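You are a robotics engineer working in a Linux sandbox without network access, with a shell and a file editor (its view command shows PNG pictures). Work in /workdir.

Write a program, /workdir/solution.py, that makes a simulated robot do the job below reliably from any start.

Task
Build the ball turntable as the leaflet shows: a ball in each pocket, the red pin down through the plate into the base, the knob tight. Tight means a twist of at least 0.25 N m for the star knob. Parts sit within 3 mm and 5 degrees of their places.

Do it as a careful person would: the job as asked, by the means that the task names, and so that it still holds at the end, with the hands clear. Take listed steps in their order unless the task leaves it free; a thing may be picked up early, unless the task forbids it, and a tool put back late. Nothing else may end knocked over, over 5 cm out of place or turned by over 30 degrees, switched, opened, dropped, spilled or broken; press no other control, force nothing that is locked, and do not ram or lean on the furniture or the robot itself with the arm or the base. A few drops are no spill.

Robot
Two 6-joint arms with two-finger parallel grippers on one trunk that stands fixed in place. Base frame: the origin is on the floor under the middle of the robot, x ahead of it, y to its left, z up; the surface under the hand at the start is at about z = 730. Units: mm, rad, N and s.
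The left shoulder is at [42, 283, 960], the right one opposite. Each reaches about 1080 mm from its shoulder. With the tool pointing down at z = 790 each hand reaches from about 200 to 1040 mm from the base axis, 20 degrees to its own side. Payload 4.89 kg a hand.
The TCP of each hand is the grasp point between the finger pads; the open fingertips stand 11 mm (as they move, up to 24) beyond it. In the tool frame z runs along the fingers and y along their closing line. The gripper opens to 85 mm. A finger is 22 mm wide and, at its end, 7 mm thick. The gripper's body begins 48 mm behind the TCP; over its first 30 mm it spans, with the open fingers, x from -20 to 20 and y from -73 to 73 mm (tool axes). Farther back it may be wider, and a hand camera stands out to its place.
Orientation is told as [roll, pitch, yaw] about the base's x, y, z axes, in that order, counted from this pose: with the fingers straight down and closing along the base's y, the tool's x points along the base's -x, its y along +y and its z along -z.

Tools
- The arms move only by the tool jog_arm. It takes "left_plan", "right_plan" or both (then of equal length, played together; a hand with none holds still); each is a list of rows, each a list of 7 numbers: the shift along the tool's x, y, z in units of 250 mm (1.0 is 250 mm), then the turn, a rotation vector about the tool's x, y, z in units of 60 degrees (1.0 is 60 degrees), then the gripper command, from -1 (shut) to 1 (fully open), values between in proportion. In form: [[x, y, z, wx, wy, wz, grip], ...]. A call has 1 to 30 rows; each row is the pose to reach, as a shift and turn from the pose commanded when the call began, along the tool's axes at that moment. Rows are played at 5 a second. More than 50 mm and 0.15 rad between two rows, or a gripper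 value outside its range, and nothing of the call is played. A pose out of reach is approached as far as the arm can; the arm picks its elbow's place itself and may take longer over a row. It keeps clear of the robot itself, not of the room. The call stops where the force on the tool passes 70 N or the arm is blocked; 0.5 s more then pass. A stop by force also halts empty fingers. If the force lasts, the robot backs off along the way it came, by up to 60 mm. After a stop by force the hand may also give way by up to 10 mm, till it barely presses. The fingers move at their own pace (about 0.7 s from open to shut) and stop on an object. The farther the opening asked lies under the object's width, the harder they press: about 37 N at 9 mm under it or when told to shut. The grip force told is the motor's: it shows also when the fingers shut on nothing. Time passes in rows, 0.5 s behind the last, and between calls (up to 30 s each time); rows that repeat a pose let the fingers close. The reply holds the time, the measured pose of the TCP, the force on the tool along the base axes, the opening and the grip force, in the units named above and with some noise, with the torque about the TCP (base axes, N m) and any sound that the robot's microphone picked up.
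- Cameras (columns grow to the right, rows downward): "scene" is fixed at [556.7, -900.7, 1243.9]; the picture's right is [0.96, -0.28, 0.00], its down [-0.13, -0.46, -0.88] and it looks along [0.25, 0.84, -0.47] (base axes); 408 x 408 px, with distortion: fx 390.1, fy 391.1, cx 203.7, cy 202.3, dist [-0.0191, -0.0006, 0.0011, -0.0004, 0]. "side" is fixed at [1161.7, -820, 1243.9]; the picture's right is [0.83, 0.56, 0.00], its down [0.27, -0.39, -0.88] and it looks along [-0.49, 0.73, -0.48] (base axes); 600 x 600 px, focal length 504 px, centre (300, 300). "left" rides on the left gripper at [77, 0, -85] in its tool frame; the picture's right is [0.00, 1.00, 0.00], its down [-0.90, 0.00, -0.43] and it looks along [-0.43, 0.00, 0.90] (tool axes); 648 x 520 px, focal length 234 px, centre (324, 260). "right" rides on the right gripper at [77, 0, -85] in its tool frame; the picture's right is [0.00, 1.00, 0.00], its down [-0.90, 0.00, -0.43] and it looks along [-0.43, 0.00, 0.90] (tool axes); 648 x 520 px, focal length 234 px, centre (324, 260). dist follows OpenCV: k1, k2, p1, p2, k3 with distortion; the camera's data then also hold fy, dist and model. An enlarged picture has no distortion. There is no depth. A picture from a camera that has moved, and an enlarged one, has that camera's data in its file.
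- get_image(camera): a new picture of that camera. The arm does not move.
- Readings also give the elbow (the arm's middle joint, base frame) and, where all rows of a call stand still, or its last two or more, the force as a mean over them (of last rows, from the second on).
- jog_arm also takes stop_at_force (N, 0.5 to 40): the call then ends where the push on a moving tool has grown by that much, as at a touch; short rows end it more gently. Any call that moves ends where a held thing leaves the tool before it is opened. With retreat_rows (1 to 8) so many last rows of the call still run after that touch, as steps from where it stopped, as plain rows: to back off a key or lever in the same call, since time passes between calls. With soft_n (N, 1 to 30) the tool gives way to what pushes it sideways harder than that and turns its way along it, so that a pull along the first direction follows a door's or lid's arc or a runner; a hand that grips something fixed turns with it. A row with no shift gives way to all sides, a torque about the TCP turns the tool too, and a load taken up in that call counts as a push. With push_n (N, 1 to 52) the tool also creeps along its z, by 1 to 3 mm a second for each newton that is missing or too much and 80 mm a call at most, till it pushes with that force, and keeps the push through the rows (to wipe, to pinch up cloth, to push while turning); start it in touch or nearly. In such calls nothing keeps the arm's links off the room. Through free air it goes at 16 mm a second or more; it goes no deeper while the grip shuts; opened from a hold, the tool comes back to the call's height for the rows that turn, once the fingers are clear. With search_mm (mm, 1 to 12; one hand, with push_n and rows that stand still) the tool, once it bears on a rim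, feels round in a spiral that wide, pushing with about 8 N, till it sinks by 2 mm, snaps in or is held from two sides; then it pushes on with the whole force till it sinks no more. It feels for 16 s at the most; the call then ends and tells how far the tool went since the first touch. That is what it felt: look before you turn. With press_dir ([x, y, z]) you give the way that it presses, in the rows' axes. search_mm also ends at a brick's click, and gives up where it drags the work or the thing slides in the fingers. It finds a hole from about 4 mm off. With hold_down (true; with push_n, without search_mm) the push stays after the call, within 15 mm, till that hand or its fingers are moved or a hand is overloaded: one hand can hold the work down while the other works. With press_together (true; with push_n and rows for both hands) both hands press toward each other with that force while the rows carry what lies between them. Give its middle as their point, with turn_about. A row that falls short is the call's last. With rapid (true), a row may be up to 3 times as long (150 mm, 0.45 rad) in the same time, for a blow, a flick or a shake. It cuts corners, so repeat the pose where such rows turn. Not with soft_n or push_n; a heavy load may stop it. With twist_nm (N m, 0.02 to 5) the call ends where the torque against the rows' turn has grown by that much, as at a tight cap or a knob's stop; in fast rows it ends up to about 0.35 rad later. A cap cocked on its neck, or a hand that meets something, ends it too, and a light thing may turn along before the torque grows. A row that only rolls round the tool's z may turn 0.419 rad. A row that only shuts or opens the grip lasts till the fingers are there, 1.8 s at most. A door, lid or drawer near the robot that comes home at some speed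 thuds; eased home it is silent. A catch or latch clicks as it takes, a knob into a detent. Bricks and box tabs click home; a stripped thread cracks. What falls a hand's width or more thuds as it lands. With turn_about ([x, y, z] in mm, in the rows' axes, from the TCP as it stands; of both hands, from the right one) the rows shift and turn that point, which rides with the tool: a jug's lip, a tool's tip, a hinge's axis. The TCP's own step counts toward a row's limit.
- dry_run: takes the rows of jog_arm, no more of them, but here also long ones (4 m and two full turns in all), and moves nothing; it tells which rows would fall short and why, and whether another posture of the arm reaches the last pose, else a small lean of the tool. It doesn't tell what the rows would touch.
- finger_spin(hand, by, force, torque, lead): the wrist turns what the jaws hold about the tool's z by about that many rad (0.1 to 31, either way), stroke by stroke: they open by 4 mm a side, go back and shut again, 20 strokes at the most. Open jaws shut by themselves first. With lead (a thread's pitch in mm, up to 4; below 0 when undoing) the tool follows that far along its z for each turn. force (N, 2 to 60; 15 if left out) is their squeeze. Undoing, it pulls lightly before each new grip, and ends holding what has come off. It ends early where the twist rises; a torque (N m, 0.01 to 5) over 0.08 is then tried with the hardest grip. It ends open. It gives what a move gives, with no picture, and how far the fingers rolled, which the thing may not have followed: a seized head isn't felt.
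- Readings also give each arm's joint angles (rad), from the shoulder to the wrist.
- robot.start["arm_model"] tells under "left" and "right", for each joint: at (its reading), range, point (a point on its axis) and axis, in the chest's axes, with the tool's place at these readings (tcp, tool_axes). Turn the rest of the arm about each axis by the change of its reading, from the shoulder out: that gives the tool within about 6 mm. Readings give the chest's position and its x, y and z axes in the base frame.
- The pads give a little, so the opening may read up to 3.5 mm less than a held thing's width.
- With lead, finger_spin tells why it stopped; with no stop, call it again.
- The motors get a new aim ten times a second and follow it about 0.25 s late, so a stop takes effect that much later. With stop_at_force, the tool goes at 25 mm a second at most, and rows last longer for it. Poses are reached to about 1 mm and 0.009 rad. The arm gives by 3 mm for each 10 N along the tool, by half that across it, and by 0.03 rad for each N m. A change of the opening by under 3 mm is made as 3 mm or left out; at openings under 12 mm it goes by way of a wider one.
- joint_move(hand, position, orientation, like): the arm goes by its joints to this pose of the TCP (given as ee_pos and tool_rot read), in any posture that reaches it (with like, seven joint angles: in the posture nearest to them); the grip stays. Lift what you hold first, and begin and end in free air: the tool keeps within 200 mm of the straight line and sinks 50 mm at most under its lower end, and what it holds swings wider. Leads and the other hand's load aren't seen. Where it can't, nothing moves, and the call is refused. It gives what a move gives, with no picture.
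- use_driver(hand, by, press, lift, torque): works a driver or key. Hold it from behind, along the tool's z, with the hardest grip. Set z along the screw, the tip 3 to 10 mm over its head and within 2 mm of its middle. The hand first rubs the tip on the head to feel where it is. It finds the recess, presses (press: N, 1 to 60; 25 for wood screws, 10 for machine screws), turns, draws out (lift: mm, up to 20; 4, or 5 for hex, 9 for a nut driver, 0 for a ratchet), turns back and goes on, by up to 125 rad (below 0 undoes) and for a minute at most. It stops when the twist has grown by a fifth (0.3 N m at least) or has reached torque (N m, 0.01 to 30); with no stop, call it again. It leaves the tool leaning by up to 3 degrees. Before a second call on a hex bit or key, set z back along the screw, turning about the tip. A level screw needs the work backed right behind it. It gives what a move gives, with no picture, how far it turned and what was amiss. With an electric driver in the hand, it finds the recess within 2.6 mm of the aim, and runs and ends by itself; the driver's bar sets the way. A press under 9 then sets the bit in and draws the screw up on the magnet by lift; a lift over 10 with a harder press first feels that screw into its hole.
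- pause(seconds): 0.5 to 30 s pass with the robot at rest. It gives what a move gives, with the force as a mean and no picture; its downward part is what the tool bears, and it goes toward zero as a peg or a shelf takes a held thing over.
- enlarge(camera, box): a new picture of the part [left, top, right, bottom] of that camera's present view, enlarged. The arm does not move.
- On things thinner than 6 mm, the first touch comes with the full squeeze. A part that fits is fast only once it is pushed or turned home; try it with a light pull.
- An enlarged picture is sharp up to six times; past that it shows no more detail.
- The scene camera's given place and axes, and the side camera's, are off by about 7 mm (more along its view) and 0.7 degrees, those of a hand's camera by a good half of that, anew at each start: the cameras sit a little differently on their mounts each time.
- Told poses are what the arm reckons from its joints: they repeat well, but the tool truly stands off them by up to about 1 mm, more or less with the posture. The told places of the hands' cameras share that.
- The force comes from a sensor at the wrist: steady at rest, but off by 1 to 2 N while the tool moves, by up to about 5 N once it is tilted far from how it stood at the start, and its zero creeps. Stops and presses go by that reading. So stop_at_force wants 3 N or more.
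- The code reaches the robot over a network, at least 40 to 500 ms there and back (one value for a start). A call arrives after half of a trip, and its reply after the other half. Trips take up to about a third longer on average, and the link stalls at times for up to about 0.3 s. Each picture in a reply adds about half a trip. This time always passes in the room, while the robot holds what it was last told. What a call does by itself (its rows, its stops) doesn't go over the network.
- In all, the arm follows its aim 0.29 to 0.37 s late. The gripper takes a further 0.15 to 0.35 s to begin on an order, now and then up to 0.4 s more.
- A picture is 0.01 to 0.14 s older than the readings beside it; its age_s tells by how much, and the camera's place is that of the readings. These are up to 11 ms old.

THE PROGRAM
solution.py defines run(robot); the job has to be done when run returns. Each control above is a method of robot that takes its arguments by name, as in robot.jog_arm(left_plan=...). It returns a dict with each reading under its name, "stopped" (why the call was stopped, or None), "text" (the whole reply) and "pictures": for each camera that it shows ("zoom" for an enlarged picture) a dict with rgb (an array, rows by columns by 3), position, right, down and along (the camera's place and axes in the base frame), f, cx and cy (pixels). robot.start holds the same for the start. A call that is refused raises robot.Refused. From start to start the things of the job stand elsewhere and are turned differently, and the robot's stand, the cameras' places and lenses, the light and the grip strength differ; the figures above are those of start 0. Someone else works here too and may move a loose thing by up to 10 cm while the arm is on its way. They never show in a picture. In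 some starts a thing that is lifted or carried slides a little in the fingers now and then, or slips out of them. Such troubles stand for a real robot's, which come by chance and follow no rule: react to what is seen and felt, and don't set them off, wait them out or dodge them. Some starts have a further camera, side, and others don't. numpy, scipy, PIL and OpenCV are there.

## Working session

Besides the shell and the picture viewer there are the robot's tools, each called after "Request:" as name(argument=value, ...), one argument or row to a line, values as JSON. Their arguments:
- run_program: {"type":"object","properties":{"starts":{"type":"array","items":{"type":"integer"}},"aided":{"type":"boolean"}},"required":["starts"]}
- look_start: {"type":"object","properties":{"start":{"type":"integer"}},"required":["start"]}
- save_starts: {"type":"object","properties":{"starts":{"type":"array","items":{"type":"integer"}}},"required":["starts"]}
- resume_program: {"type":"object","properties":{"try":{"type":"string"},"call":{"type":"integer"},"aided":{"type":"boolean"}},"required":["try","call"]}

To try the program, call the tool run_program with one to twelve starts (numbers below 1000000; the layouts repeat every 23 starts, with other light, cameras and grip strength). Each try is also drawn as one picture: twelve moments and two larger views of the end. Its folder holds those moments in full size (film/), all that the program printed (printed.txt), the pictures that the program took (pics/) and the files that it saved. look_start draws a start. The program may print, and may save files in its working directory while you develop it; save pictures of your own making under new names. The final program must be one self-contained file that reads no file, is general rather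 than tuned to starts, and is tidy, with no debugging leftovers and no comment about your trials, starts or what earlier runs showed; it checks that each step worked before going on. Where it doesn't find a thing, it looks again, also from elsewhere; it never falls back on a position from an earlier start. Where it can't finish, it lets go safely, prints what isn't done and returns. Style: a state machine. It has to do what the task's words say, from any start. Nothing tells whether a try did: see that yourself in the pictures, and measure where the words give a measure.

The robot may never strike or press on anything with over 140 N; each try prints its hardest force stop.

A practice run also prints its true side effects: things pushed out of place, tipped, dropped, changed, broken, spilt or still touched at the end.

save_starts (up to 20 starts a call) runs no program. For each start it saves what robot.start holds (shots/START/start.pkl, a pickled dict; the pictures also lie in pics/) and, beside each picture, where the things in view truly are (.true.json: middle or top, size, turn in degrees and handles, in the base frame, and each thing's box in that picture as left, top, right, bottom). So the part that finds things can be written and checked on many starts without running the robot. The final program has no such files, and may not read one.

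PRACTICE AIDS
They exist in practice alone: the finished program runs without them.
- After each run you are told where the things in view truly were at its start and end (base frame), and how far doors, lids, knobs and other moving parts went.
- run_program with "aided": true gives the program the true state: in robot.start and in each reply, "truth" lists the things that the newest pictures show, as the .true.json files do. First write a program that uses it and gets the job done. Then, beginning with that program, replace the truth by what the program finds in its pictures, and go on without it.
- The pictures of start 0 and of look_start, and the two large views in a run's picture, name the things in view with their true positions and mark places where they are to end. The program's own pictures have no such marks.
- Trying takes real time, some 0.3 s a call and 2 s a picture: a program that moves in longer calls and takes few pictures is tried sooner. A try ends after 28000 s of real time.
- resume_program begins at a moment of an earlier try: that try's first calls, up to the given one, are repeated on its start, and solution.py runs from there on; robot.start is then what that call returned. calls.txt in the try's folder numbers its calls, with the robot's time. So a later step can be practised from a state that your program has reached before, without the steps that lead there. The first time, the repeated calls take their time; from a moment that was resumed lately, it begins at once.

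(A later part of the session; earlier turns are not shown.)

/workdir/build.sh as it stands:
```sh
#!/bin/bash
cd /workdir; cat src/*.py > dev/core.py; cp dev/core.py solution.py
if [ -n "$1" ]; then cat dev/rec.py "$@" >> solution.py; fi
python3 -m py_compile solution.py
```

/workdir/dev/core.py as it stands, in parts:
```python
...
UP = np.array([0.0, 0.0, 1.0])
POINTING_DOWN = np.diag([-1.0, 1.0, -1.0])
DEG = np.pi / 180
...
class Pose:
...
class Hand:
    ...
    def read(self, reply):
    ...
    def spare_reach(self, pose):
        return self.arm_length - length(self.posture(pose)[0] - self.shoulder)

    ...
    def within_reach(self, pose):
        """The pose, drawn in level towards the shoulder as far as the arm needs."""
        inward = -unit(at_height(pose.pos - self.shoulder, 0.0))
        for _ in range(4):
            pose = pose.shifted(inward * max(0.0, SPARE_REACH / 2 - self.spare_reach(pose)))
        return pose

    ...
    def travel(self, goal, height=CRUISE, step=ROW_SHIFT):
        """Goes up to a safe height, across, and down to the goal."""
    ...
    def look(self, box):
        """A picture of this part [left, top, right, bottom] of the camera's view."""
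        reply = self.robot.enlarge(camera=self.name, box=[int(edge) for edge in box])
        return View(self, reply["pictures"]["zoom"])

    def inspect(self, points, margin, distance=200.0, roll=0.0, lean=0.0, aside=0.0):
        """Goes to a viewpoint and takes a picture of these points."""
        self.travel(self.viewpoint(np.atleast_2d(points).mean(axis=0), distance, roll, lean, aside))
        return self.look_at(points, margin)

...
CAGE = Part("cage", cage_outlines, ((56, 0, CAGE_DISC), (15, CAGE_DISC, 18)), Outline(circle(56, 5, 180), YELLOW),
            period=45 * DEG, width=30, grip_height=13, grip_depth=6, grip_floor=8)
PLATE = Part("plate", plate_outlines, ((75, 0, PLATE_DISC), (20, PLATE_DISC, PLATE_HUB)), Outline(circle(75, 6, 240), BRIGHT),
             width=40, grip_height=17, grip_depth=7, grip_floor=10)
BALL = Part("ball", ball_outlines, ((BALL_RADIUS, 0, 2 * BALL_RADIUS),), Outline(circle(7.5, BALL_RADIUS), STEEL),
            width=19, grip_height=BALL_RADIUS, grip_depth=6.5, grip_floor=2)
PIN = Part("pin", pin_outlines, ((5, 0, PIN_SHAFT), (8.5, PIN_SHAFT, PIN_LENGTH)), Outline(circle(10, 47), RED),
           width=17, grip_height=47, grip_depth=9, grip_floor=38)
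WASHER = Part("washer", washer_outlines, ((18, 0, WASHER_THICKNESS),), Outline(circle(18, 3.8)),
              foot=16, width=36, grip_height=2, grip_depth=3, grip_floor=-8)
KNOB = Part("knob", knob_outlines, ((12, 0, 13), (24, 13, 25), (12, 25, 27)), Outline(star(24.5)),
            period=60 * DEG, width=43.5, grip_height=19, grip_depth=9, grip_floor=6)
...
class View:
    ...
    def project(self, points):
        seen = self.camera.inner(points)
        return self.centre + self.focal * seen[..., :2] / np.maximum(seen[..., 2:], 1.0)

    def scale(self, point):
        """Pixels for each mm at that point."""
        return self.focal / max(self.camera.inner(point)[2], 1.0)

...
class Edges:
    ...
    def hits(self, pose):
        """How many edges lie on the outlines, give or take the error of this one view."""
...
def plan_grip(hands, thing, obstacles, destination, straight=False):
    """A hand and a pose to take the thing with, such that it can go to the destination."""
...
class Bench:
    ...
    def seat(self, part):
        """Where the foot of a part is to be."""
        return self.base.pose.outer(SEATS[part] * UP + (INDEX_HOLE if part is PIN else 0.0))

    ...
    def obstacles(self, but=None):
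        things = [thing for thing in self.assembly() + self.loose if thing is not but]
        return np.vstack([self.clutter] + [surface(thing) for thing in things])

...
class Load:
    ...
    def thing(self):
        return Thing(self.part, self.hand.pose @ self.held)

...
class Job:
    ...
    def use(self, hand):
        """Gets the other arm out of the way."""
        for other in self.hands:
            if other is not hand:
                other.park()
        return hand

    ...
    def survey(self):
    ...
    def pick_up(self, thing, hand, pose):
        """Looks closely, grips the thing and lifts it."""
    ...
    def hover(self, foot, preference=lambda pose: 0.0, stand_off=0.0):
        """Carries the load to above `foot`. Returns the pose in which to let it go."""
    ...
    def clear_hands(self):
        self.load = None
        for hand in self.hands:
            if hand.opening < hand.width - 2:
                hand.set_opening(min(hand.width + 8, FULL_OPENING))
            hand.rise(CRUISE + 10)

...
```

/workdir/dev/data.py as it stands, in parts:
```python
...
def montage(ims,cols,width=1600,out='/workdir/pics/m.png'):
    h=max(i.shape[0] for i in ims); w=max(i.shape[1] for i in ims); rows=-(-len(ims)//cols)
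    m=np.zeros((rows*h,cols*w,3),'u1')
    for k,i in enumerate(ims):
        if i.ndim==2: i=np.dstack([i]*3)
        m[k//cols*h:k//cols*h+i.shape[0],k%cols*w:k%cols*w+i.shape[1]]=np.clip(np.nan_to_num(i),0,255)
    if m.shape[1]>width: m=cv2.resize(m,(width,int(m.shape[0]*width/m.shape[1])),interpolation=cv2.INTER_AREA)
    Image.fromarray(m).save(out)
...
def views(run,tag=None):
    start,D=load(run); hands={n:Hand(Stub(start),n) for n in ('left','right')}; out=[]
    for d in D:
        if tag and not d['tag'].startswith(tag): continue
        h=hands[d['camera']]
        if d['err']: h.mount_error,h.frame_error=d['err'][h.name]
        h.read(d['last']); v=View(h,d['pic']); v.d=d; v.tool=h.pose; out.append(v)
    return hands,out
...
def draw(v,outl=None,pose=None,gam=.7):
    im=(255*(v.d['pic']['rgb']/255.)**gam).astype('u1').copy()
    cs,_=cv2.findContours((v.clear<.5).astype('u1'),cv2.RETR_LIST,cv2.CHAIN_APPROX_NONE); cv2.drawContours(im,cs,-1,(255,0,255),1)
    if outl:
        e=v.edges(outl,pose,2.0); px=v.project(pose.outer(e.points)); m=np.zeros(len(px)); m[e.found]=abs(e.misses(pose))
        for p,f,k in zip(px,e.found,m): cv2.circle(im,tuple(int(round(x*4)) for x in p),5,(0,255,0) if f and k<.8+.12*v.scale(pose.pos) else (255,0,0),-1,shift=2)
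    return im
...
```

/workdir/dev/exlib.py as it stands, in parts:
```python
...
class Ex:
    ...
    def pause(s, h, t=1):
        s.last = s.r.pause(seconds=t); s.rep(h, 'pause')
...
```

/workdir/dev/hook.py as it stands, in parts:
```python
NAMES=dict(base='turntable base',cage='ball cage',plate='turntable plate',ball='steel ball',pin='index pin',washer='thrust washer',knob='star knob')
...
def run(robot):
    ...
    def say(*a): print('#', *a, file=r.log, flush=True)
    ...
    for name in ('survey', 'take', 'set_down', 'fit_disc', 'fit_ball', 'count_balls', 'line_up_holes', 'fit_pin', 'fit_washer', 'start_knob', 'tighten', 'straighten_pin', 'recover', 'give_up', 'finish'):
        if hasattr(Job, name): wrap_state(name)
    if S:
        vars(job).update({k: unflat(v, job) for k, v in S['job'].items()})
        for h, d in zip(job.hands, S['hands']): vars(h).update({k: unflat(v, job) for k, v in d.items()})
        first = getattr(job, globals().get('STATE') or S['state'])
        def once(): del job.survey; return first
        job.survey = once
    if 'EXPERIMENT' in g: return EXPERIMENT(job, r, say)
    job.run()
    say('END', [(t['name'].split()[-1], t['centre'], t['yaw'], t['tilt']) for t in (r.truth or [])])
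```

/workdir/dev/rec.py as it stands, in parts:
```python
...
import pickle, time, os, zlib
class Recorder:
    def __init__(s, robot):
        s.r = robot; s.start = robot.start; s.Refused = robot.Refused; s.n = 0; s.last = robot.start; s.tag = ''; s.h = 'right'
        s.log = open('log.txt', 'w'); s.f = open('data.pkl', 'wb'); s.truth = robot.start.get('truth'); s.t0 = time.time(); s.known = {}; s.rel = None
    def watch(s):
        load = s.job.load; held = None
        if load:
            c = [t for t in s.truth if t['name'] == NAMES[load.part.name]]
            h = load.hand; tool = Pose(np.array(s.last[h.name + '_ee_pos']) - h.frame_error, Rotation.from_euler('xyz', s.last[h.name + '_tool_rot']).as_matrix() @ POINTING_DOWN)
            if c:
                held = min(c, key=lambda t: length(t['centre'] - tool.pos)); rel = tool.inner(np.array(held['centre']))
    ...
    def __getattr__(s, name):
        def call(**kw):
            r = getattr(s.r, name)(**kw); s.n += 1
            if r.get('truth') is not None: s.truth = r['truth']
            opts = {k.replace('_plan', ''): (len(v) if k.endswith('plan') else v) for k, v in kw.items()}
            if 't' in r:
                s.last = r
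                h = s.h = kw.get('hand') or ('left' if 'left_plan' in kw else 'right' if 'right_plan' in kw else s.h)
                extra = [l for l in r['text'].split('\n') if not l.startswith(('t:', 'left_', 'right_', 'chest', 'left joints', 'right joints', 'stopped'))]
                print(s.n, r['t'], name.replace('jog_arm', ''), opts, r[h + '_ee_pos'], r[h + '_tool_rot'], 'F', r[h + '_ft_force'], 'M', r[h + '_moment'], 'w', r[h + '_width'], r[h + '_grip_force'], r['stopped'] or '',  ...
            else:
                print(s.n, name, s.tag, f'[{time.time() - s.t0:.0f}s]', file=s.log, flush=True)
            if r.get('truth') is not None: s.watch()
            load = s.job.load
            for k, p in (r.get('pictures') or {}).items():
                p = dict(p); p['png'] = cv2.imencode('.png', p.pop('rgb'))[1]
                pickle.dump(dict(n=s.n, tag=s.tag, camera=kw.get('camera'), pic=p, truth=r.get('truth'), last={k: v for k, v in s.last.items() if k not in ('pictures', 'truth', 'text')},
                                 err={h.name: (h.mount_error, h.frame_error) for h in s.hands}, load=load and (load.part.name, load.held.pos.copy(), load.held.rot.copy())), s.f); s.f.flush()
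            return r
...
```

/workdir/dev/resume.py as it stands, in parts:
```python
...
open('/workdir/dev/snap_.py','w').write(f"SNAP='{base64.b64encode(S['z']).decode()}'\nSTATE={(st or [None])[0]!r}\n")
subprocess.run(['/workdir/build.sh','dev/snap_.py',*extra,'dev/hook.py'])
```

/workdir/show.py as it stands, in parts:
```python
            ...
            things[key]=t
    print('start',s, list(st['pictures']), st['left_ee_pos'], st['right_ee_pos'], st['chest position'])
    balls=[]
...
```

```bash
cd /workdir && python3 - <<'E'
def sub(f,a,b,n=1):
    s=open(f).read(); assert a in s,(f,a); open(f,'w').write(s.replace(a,b) if n==0 else s.replace(a,b,n))
sub('dev/rec.py','''        def call(**kw):
''','''        def call(**kw):
            load = s.job.load
            if name == 'jog_arm' and load and s.inject and load.hand.name + '_plan' in kw: s.inject(s, load, kw[load.hand.name + '_plan'], kw)
''')
sub('dev/rec.py','class Recorder:\n','class Recorder:\n    inject = None\n')
sub('dev/hook.py',"    if 'EXPERIMENT' in g:","    r.inject = g.get('INJECT')\n    if 'EXPERIMENT' in g:")
E
cat > dev/x.py <<'E'
RNG = {}
def INJECT(r, load, rows, kw):
    if len(rows) >= 7 and not getattr(load, 'hit', 0):
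        load.hit = 1; k = int(RNG['r'].integers(0, max(1, len(rows) - 4)))
        for row in rows[k:k + 4]: row[6] = 2 * (load.part.width + 7) / 85 - 1
        r.say('INJECT', load.part.name, k, len(rows), load.thing.middle)
def EXPERIMENT(job, r, say):
    RNG['r'] = np.random.default_rng(int(abs(r.start['left_ee_pos'][0] * 100)))
    job.survey(); bench = job.bench
    for part in (PIN, WASHER, KNOB, BALL, BALL, BALL, CAGE, PLATE):
        try:
            things = [t for t in bench.loose if t.part is part]; thing = things[RNG['r'].integers(len(things))]
            plan = plan_grip(job.hands, thing, bench.obstacles(but=thing), bench.seat(part))
            job.pick_up(thing, *plan); job.hover(bench.seat(part))
        except Exception as e: say('EXC', repr(e)[:90])
        r.pause(seconds=4.0); job.clear_hands()
    try: job.survey()
    except Setback as e: say(e)
    T = {}
    for hand in job.hands:
        job.use(hand).travel(hand.within_reach(Pose(np.array([700, hand.shoulder[1] * .5, 1050.]), POINTING_DOWN))); hand.look([0, 0, 648, 520])
        for t in r.truth: T[t['name'], tuple(t['centre'])] = t
    for t in T.values():
        say('TRUE', t['name'], t['centre'], t['yaw'], t['tilt'])
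        c = np.array(t['centre'])
        if t['name'] in NAMES.values() and 'base' not in t['name'] and ('steel' not in t['name'] or c[2] > 741) and c[2] > 725:
            hand = job.use(max(job.hands, key=lambda h: h.spare_reach(Pose(c + 100 * UP, POINTING_DOWN))))
            try: CLOSE(hand, c + RNG['r'].uniform(-8, 8, 3), max(t['size']) / 2 + 25)
            except Setback as e: say(e)
def CLOSE(hand, c, m): return [hand.inspect(c, m, 200.0, roll, lean) for roll, lean in ((-1.2, 0), (0, 25 * DEG), (1.2, 0))]
E
./build.sh dev/x.py dev/hook.py
```

```text
(no output)
```

Request:
run_program(
  starts=[69,71,72,74,76,78,80],
  aided=true,
)

```text
start 69: the program ran to its end; ended at 400 s after 190 calls; force stops 0; side effects: none; picture: runs/015_start69/film.png
truly, at the start (base frame, mm): ball cage middle [707.0, 87.0, 739.0], turned 8.0 degrees; steel ball middle [599.0, -295.0, 740.0], turned -1.0 degrees; steel ball middle [706.0, -27.0, 740.0], turned 142.0 degrees; steel ball middle [781.0, -413.0, 740.0], turned -150.0 degrees; steel ball middle [632.0, -116.0, 740.0], turned 65.0 degrees; steel ball middle [660.0, -158.0, 740.0], turned -80.0 degrees; steel ball middle [763.0, -458.0, 740.0], turned 72.0 degrees; steel ball middle [929.0, -398.0, 740.0], turned -89.0 degrees; steel ball middle [845.0, -378.0, 740.0], turned -158.0 degrees; turntable plate middle [879.0, 107.0, 742.0], turned 79.0 degrees; thrust washer middle [978.0, -214.0, 748.0], turned 19.0 degrees; index pin middle [947.0, -331.0, 759.0], turned 84.0 degrees; star knob middle [997.0, -59.0, 743.0], turned -117.0 degrees; ball holder middle [770.0, -268.0, 735.0], turned -90.0 degrees
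truly, at the end (base frame, mm): ball cage middle [719.0, 73.0, 739.0], turned 2.0 degrees; steel ball middle [599.0, -295.0, 740.0], turned -1.0 degrees; steel ball middle [706.0, -27.0, 740.0], turned 142.0 degrees; steel ball middle [781.0, -413.0, 740.0], turned -150.0 degrees; steel ball middle [634.0, -207.0, 740.0], turned 17.0 degrees; steel ball middle [661.0, -158.0, 740.0], turned -80.0 degrees; steel ball middle [815.0, -243.0, 750.0], turned -114.0 degrees; steel ball middle [929.0, -398.0, 740.0], turned -89.0 degrees; steel ball middle [845.0, -378.0, 740.0], turned -158.0 degrees; turntable plate middle [979.0, 107.0, 742.0], turned 78.0 degrees; thrust washer middle [935.0, -182.0, 732.0], turned -39.0 degrees; index pin middle [948.0, -330.0, 759.0], turned 61.0 degrees; star knob middle [1039.0, -38.0, 743.0], turned -34.0 degrees; turntable base middle [850.0, -92.0, 768.0], turned -90.0 degrees; turntable leaflet middle [1164.0, -136.0, 863.0], turned -89.0 degrees; pin block middle [990.0, -244.0, 745.0], turned -73.0 degrees

start 71: the program ran to its end; ended at 387 s after 188 calls; force stops 0; side effects: none; picture: runs/015_start71/film.png
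truly, at the start (base frame, mm): ball cage middle [682.0, 279.0, 739.0], turned 71.0 degrees; steel ball middle [995.0, -235.0, 740.0], turned 37.0 degrees; steel ball middle [704.0, 61.0, 740.0], turned 174.0 degrees; steel ball middle [636.0, 126.0, 740.0], turned -114.0 degrees; steel ball middle [741.0, 20.0, 740.0], turned -127.0 degrees; steel ball middle [1012.0, -36.0, 740.0], turned 123.0 degrees; steel ball middle [793.0, -277.0, 740.0], turned -41.0 degrees; steel ball middle [1002.0, 4.0, 740.0], turned 113.0 degrees; steel ball middle [1009.0, -161.0, 740.0], turned -33.0 degrees; turntable plate middle [919.0, 241.0, 742.0], turned -102.0 degrees; thrust washer middle [920.0, -102.0, 748.0], turned -5.0 degrees; index pin middle [703.0, -210.0, 759.0], turned 39.0 degrees; star knob middle [669.0, -11.0, 743.0], turned -59.0 degrees; ball holder middle [770.0, -117.0, 735.0], turned -90.0 degrees; turntable base middle [850.0, 58.0, 768.0], turned -90.0 degrees
truly, at the end (base frame, mm): ball cage middle [686.0, 270.0, 739.0], turned 65.0 degrees; steel ball middle [995.0, -235.0, 740.0], turned 37.0 degrees; steel ball middle [704.0, 61.0, 740.0], turned 174.0 degrees; steel ball middle [636.0, 127.0, 740.0], turned -114.0 degrees; steel ball middle [741.0, 20.0, 740.0], turned -127.0 degrees; steel ball middle [1012.0, -36.0, 740.0], turned 123.0 degrees; steel ball middle [793.0, -277.0, 740.0], turned -41.0 degrees; steel ball middle [1002.0, 4.0, 740.0], turned 113.0 degrees; steel ball middle [901.0, -16.0, 740.0], turned 95.0 degrees; turntable plate middle [904.0, 199.0, 742.0], turned -107.0 degrees; thrust washer middle [969.0, -112.0, 732.0], turned 133.0 degrees; index pin middle [776.0, -99.0, 748.0], turned 141.0 degrees; star knob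 middle [638.0, -79.0, 743.0], turned -12.0 degrees; ball holder middle [770.0, -118.0, 735.0], turned -90.0 degrees; turntable base middle [850.0, 58.0, 768.0], turned -90.0 degrees; pin block middle [917.0, -132.0, 745.0], turned -95.0 degrees

start 72: the program ran to its end; ended at 378 s after 188 calls; force stops 0; side effects: turn ball7 on the floor; picture: runs/015_start72/film.png
truly, at the start (base frame, mm): ball cage middle [651.0, 128.0, 739.0], turned -169.0 degrees; steel ball middle [672.0, -113.0, 740.0], turned 62.0 degrees; steel ball middle [758.0, -324.0, 740.0], turned -127.0 degrees; steel ball middle [648.0, -26.0, 740.0], turned 53.0 degrees; steel ball middle [624.0, -108.0, 740.0], turned -46.0 degrees; steel ball middle [936.0, -336.0, 740.0], turned -55.0 degrees; steel ball middle [972.0, -20.0, 740.0], turned -45.0 degrees; steel ball middle [638.0, -202.0, 740.0], turned 23.0 degrees; steel ball middle [853.0, -399.0, 740.0], turned -17.0 degrees; turntable plate middle [853.0, 141.0, 742.0], turned -175.0 degrees; thrust washer middle [907.0, -191.0, 748.0], turned 5.0 degrees; index pin middle [969.0, -124.0, 759.0], turned 62.0 degrees; star knob middle [716.0, -51.0, 743.0], turned 126.0 degrees; ball holder middle [770.0, -218.0, 735.0], turned -90.0 degrees; pin block middle [910.0, -221.0, 745.0], turned -85.0 degrees; turntable base middle [850.0, -42.0, 768.0], turned -90.0 degrees
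truly, at the end (base frame, mm): ball cage middle [705.0, 82.0, 739.0], turned -174.0 degrees; steel ball middle [672.0, -113.0, 740.0], turned 62.0 degrees; steel ball middle [758.0, -324.0, 740.0], turned -127.0 degrees; steel ball middle [648.0, -26.0, 740.0], turned 53.0 degrees; steel ball middle [624.0, -108.0, 740.0], turned -46.0 degrees; steel ball middle [936.0, -336.0, 740.0], turned -55.0 degrees; steel ball middle [971.0, -19.0, 740.0], turned -45.0 degrees; steel ball middle [685.0, 574.0, 10.0], turned -74.0 degrees; steel ball middle [853.0, -400.0, 740.0], turned -17.0 degrees; turntable plate middle [853.0, 141.0, 742.0], turned -175.0 degrees; thrust washer middle [907.0, -191.0, 748.0], turned 6.0 degrees; index pin middle [969.0, -125.0, 759.0], turned 70.0 degrees; star knob middle [745.0, -41.0, 743.0], turned 124.0 degrees; turntable base middle [850.0, -42.0, 768.0], turned -90.0 degrees; ball holder middle [770.0, -220.0, 735.0], turned -88.0 degrees; pin block middle [909.0, -222.0, 745.0], turned -84.0 degrees

start 74: the program ran to its end; ended at 334 s after 185 calls; force stops 0; side effects: none; picture: runs/015_start74/film.png
truly, at the start (base frame, mm): ball cage middle [663.0, 19.0, 739.0], turned 112.0 degrees; steel ball middle [828.0, -419.0, 740.0], turned -171.0 degrees; steel ball middle [689.0, -413.0, 740.0], turned 33.0 degrees; steel ball middle [684.0, -102.0, 740.0], turned 123.0 degrees; steel ball middle [682.0, -152.0, 740.0], turned -154.0 degrees; steel ball middle [701.0, -352.0, 740.0], turned 55.0 degrees; steel ball middle [797.0, -367.0, 740.0], turned -150.0 degrees; steel ball middle [995.0, -342.0, 740.0], turned -76.0 degrees; steel ball middle [630.0, -358.0, 740.0], turned -130.0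 degrees; turntable plate middle [895.0, 98.0, 742.0], turned -65.0 degrees; thrust washer middle [918.0, -223.0, 748.0], turned 8.0 degrees; index pin middle [964.0, -143.0, 759.0], turned 166.0 degrees; star knob middle [596.0, -249.0, 743.0], turned 53.0 degrees; ball holder middle [770.0, -268.0, 735.0], turned -90.0 degrees
truly, at the end (base frame, mm): ball cage middle [730.0, -29.0, 739.0], turned 99.0 degrees; steel ball middle [829.0, -419.0, 740.0], turned -172.0 degrees; steel ball middle [689.0, -413.0, 740.0], turned 33.0 degrees; steel ball middle [684.0, -102.0, 740.0], turned 123.0 degrees; steel ball middle [682.0, -152.0, 740.0], turned -154.0 degrees; steel ball middle [701.0, -353.0, 740.0], turned 55.0 degrees; steel ball middle [797.0, -367.0, 740.0], turned -150.0 degrees; steel ball middle [983.0, -316.0, 740.0], turned 110.0 degrees; steel ball middle [630.0, -358.0, 740.0], turned -130.0 degrees; turntable plate middle [870.0, -3.0, 759.0], turned -70.0 degrees; thrust washer middle [918.0, -223.0, 748.0], turned 10.0 degrees; index pin middle [964.0, -144.0, 759.0], turned -177.0 degrees; star knob middle [597.0, -249.0, 743.0], turned 53.0 degrees; ball holder middle [770.0, -268.0, 735.0], turned -90.0 degrees; turntable base middle [850.0, -93.0, 768.0], turned -90.0 degrees; pin block middle [923.0, -253.0, 745.0], turned -82.0 degrees

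start 76: the program ran to its end; ended at 408 s after 187 calls; force stops 0; side effects: none; picture: runs/015_start76/film.png
truly, at the start (base frame, mm): ball cage middle [680.0, 213.0, 739.0], turned 83.0 degrees; steel ball middle [986.0, 93.0, 740.0], turned 121.0 degrees; steel ball middle [915.0, -86.0, 740.0], turned 31.0 degrees; steel ball middle [628.0, 7.0, 740.0], turned -137.0 degrees; steel ball middle [644.0, -47.0, 740.0], turned 65.0 degrees; steel ball middle [987.0, -161.0, 740.0], turned -46.0 degrees; steel ball middle [911.0, -134.0, 740.0], turned 3.0 degrees; steel ball middle [835.0, -209.0, 740.0], turned -43.0 degrees; steel ball middle [979.0, -225.0, 740.0], turned 173.0 degrees; turntable plate middle [905.0, 255.0, 742.0], turned -74.0 degrees; thrust washer middle [964.0, -18.0, 748.0], turned 0.0 degrees; index pin middle [709.0, -2.0, 759.0], turned -41.0 degrees; star knob middle [689.0, 94.0, 743.0], turned -68.0 degrees; ball holder middle [770.0, -117.0, 735.0], turned -90.0 degrees
truly, at the end (base frame, mm): ball cage middle [767.0, 134.0, 751.0], turned 78.0 degrees; steel ball middle [986.0, 93.0, 740.0], turned 120.0 degrees; steel ball middle [915.0, -86.0, 740.0], turned 31.0 degrees; steel ball middle [628.0, 7.0, 740.0], turned -137.0 degrees; steel ball middle [772.0, 18.0, 740.0], turned 145.0 degrees; steel ball middle [987.0, -161.0, 740.0], turned -46.0 degrees; steel ball middle [911.0, -134.0, 740.0], turned 3.0 degrees; steel ball middle [835.0, -209.0, 740.0], turned -43.0 degrees; steel ball middle [979.0, -225.0, 740.0], turned 173.0 degrees; turntable plate middle [889.0, 199.0, 752.0], turned -79.0 degrees; thrust washer middle [891.0, 31.0, 752.0], turned -34.0 degrees; index pin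 middle [813.0, 41.0, 758.0], turned -60.0 degrees; star knob middle [752.0, 59.0, 747.0], turned -110.0 degrees; turntable base middle [850.0, 57.0, 768.0], turned -90.0 degrees; ball holder middle [770.0, -117.0, 735.0], turned -90.0 degrees; pin block middle [964.0, -48.0, 745.0], turned -90.0 degrees

start 78: the program ran to its end; ended at 442 s after 196 calls; force stops 0; side effects: none; picture: runs/015_start78/film.png
truly, at the start (base frame, mm): ball cage middle [674.0, 182.0, 739.0], turned 5.0 degrees; steel ball middle [727.0, 14.0, 740.0], turned -7.0 degrees; steel ball middle [748.0, -311.0, 740.0], turned 15.0 degrees; steel ball middle [659.0, -15.0, 740.0], turned 148.0 degrees; steel ball middle [636.0, -305.0, 740.0], turned -68.0 degrees; steel ball middle [623.0, -198.0, 740.0], turned 46.0 degrees; steel ball middle [911.0, -145.0, 740.0], turned 127.0 degrees; steel ball middle [836.0, -324.0, 740.0], turned 120.0 degrees; steel ball middle [811.0, -277.0, 740.0], turned -133.0 degrees; turntable plate middle [851.0, 146.0, 742.0], turned -16.0 degrees; thrust washer middle [933.0, -210.0, 748.0], turned -1.0 degrees; index pin middle [778.0, -353.0, 759.0], turned 88.0 degrees; star knob middle [711.0, 76.0, 743.0], turned 6.0 degrees; ball holder middle [770.0, -218.0, 735.0], turned -90.0 degrees; turntable base middle [850.0, -42.0, 768.0], turned -90.0 degrees
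truly, at the end (base frame, mm): ball cage middle [700.0, 147.0, 739.0], turned 8.0 degrees; steel ball middle [727.0, 15.0, 740.0], turned -7.0 degrees; steel ball middle [779.0, -218.0, 750.0], turned -10.0 degrees; steel ball middle [659.0, -15.0, 740.0], turned 148.0 degrees; steel ball middle [636.0, -305.0, 740.0], turned -68.0 degrees; steel ball middle [623.0, -198.0, 740.0], turned 46.0 degrees; steel ball middle [912.0, -145.0, 740.0], turned 127.0 degrees; steel ball middle [836.0, -324.0, 740.0], turned 120.0 degrees; steel ball middle [811.0, -277.0, 740.0], turned -133.0 degrees; turntable plate middle [852.0, 113.0, 742.0], turned -19.0 degrees; thrust washer middle [879.0, -102.0, 752.0], turned -19.0 degrees; index pin middle [778.0, -352.0, 759.0], turned 104.0 degrees; star knob middle [644.0, 19.0, 753.0], turned -179.0 degrees; turntable base middle [850.0, -42.0, 768.0], turned -90.0 degrees; ball holder middle [770.0, -217.0, 735.0], turned -90.0 degrees; pin block middle [932.0, -240.0, 745.0], turned -91.0 degrees

start 80: the program ran to its end; ended at 365 s after 167 calls; force stops 0; side effects: none; picture: runs/015_start80/film.png
truly, at the start (base frame, mm): ball cage middle [771.0, 269.0, 739.0], turned 16.0 degrees; steel ball middle [683.0, 94.0, 740.0], turned -179.0 degrees; steel ball middle [660.0, 159.0, 740.0], turned -160.0 degrees; steel ball middle [734.0, 49.0, 740.0], turned -179.0 degrees; steel ball middle [835.0, -300.0, 740.0], turned 141.0 degrees; steel ball middle [635.0, 11.0, 740.0], turned 74.0 degrees; steel ball middle [787.0, -210.0, 740.0], turned -159.0 degrees; steel ball middle [898.0, -124.0, 740.0], turned -91.0 degrees; steel ball middle [992.0, -116.0, 740.0], turned -86.0 degrees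; turntable plate middle [937.0, 266.0, 742.0], turned -86.0 degrees; thrust washer middle [928.0, -81.0, 748.0], turned 0.0 degrees; index pin middle [754.0, -51.0, 759.0], turned 75.0 degrees; star knob middle [704.0, -245.0, 743.0], turned 60.0 degrees; ball holder middle [770.0, -117.0, 735.0], turned -90.0 degrees; turntable base middle [850.0, 58.0, 768.0], turned -90.0 degrees
truly, at the end (base frame, mm): ball cage middle [771.0, 270.0, 739.0], turned 19.0 degrees; steel ball middle [683.0, 94.0, 740.0], turned -179.0 degrees; steel ball middle [660.0, 158.0, 740.0], turned -160.0 degrees; steel ball middle [734.0, 49.0, 740.0], turned -179.0 degrees; steel ball middle [835.0, -300.0, 740.0], turned 141.0 degrees; steel ball middle [635.0, 11.0, 740.0], turned 74.0 degrees; steel ball middle [787.0, -210.0, 740.0], turned -159.0 degrees; steel ball middle [898.0, -124.0, 740.0], turned -91.0 degrees; steel ball middle [992.0, -116.0, 740.0], turned -86.0 degrees; turntable plate middle [937.0, 266.0, 742.0], turned -85.0 degrees; thrust washer middle [930.0, -81.0, 748.0], turned 9.0 degrees; index pin middle [758.0, -49.0, 759.0], turned 89.0 degrees; star knob middle [884.0, -46.0, 743.0], turned 58.0 degrees; pin block middle [928.0, -111.0, 745.0], turned -91.0 degrees; turntable base middle [850.0, 58.0, 768.0], turned -90.0 degrees; ball holder middle [770.0, -118.0, 735.0], turned -90.0 degrees
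```

```bash
cd /workdir && for s in 69 71 72 74 76 78 80; do echo "== $s"; grep -E '^# (INJECT|EXC|the)' runs/015_start$s/log.txt | sed -E 's/Setback|the (right|left) arm was stopped: stopped in row|: the held.*//g; s/INJECT //' | cut -c3-70 | tr -s ' ' | tr '\n' ';' | cut -c1-900; echo; grep '^# TRUE' runs/015_start$s/log.txt | grep -v -E 'steel|holder|block|leaflet|base' | cut -c8- | tr '\n' ';'; echo; done
```

```text
== 69
pin 2 14 [ 947.9 -330.5 766.8];washer 4 15 [ 978.8 -213.4 755.2];knob 4 11 [998.7 -58.4 750.8];ball 8 13 [ 632.8 -116. 746.8];ball 9 18 [ 763.8 -457.6 747.5];ball 0 12 [ 661.3 -157.3 747.2];cage 4 13 [707.9 87.4 746.4];EXC ('the plate is not where it was');

ball cage [719.0, 73.0, 739.0] 2.0 0;turntable plate [979.0, 107.0, 742.0] 78.0 0;thrust washer [935.0, -182.0, 732.0] -39.0 180;index pin [948.0, -330.0, 759.0] 61.0 0;star knob [1039.0, -38.0, 743.0] -34.0 180;
== 71
pin 9 17 [ 703.7 -209.7 767.3];washer 4 11 [ 919.9 -102. 755.9];knob 4 12 [669.1 -11.4 751.3];ball 2 17 [ 791.9 -276.4 747.3];ball 8 14 [1009.1 -159.9 746.7];ball 0 13 [635.7 126.5 747.6];cage 4 15 [682. 279.3 747.4];plate 5 12 [919.1 240.8 749.9];

ball cage [686.0, 270.0, 739.0] 65.0 0;turntable plate [904.0, 199.0, 742.0] -107.0 0;thrust washer [969.0, -112.0, 732.0] 133.0 180;index pin [776.0, -99.0, 748.0] 141.0 84;star knob [638.0, -79.0, 743.0] -12.0 180;
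== 72
pin 1 9 [ 968.9 -124.4 767.2];washer 2 14 [ 906.8 -191.3 756.4];knob 4 10 [716.7 -52.3 751.1];ball 5 14 [ 637.4 -202.8 746.8];ball 0 17 [ 851.9 -399.6 747.4];ball 3 9 [972.2 -19.6 745.8];cage 5 14 [651.1 127. 747.2];plate 0 12 [853.1 140.6 749.6];

ball cage [705.0, 82.0, 739.0] -174.0 0;turntable plate [853.0, 141.0, 742.0] -175.0 0;thrust washer [907.0, -191.0, 748.0] 6.0 0;index pin [969.0, -125.0, 759.0] 70.0 0;star knob [745.0, -41.0, 743.0] 124.0 0;
== 74
pin 1 8 [ 964.2 -143.6 767.1];washer 0 14 [ 918.9 -223.6 755.9];knob 0 15 [ 597. -249.2 751.6];ball 4 15 [ 995.7 -343.5 747.4];ball 2 16 [ 827.6 -419.5 747.8];ball 3 15 [ 700.7 -352.7 746.3];cage 6 13 [663.3 18.5 746.5];plate 7 12 [896.6 97.3 749.2];

ball cage [730.0, -29.0, 739.0] 99.0 0;turntable plate [870.0, -3.0, 759.0] -70.0 13;thrust washer [918.0, -223.0, 748.0] 10.0 0;index pin [964.0, -144.0, 759.0] -177.0 0;star knob [597.0, -249.0, 743.0] 53.0 0;
== 76
pin 5 13 [709.3 -1.1 766.7];washer 8 13 [963.3 -16.2 755.5];knob 5 11 [689.4 95.2 751.5];ball 0 11 [915.5 -85.2 747.1];ball 3 10 [987. 93.8 747.6];ball 7 13 [644.2 -46.6 747.1];cage 8 13 [680.2 213.4 746.6];plate 6 12 [905.5 256.2 749.5];

ball cage [767.0, 134.0, 751.0] 78.0 12;turntable plate [889.0, 199.0, 752.0] -79.0 8;thrust washer [891.0, 31.0, 752.0] -34.0 0;index pin [813.0, 41.0, 758.0] -60.0 84;star knob [752.0, 59.0, 747.0] -110.0 53;
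== 78
pin 1 17 [ 777.1 -352.1 766.4];washer 7 12 [ 932.3 -209.7 755.6];knob 3 12 [710.4 76.1 750.6];ball 2 9 [ 910.4 -145. 747.5];ball 1 10 [726.2 14.7 747.8];ball 5 15 [ 747.9 -311.4 747.1];cage 4 15 [673.2 181.8 745.8];plate 4 12 [851.8 146.6 749.7];

ball cage [700.0, 147.0, 739.0] 8.0 0;turntable plate [852.0, 113.0, 742.0] -19.0 0;thrust washer [879.0, -102.0, 752.0] -19.0 0;index pin [778.0, -352.0, 759.0] 104.0 0;star knob [644.0, 19.0, 753.0] -179.0 90;
== 80
pin 4 13 [754. -51.1 766.9];washer 3 11 [926.9 -82.2 755.8];knob 11 17 [ 703. -246.6 750.9];EXC TypeError('Value after * must be an iterable, not NoneType');EXC TypeError('Value after * must be an iterable, not NoneType');ball 0 13 [659.2 158. 747.2];cage 7 13 [770.5 269.1 747.5];EXC (' 6 (left hand);plate 3 13 [936.1 265.1 749.5];

ball cage [771.0, 270.0, 739.0] 19.0 0;turntable plate [937.0, 266.0, 742.0] -85.0 0;thrust washer [930.0, -81.0, 748.0] 9.0 0;index pin [758.0, -49.0, 759.0] 89.0 0;star knob [884.0, -46.0, 743.0] 58.0 180;
```

```bash
cd /workdir && cat > dev/t_d.py <<'E'
from data import *
def crop(v,c,r,size=260):
    p=v.project(np.array(c,float)); h=r*v.scale(np.array(c,float)); k=size/2/h
    M=np.array([[k,0,size/2-k*p[0]],[0,k,size/2-k*p[1]]]); return cv2.warpAffine(draw(v) if not hasattr(v,'im') else v.im,M,(size,size),flags=cv2.INTER_CUBIC)
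def strays(run):
    hands,V=views(run); C=[v for v in V if 'CLOSE' in v.d['tag']]; out=[]
    T=[l[7:].strip() for l in open(f'/workdir/runs/{run}/log.txt') if l.startswith('# TRUE')]; k=0
    for l in T:
        name,rest=l.split(' ['); c=np.array(eval('['+rest.split(']')[0]+']')); yaw,tilt=map(float,rest.split(']')[1].split())
        if name in NAMES.values() and 'base' not in name and ('steel' not in name or c[2]>741) and c[2]>725:
            out.append((globals()[[n for n in NAMES if NAMES[n]==name][0].upper()],c,yaw,tilt,C[k:k+3])); k+=3
    return out
RUNS=[f'015_start{s}' for s in (69,71,72,74,76,78,80)]
if __name__=='__main__':
  ims=[]
  for run in RUNS:
    for P,c,yaw,tilt,vs in strays(run):
        if tilt>5 and P is not WASHER or P is BALL and run[-2:]=='69' or P is WASHER and run[-2:] in('69','76'):
            ims+=[crop(v,c,P.radius+(25 if P is PIN else 12),178) for v in vs]
  montage(ims,9,1602)
E
cd dev; python3 t_d.py
```

```text
(no output)
```

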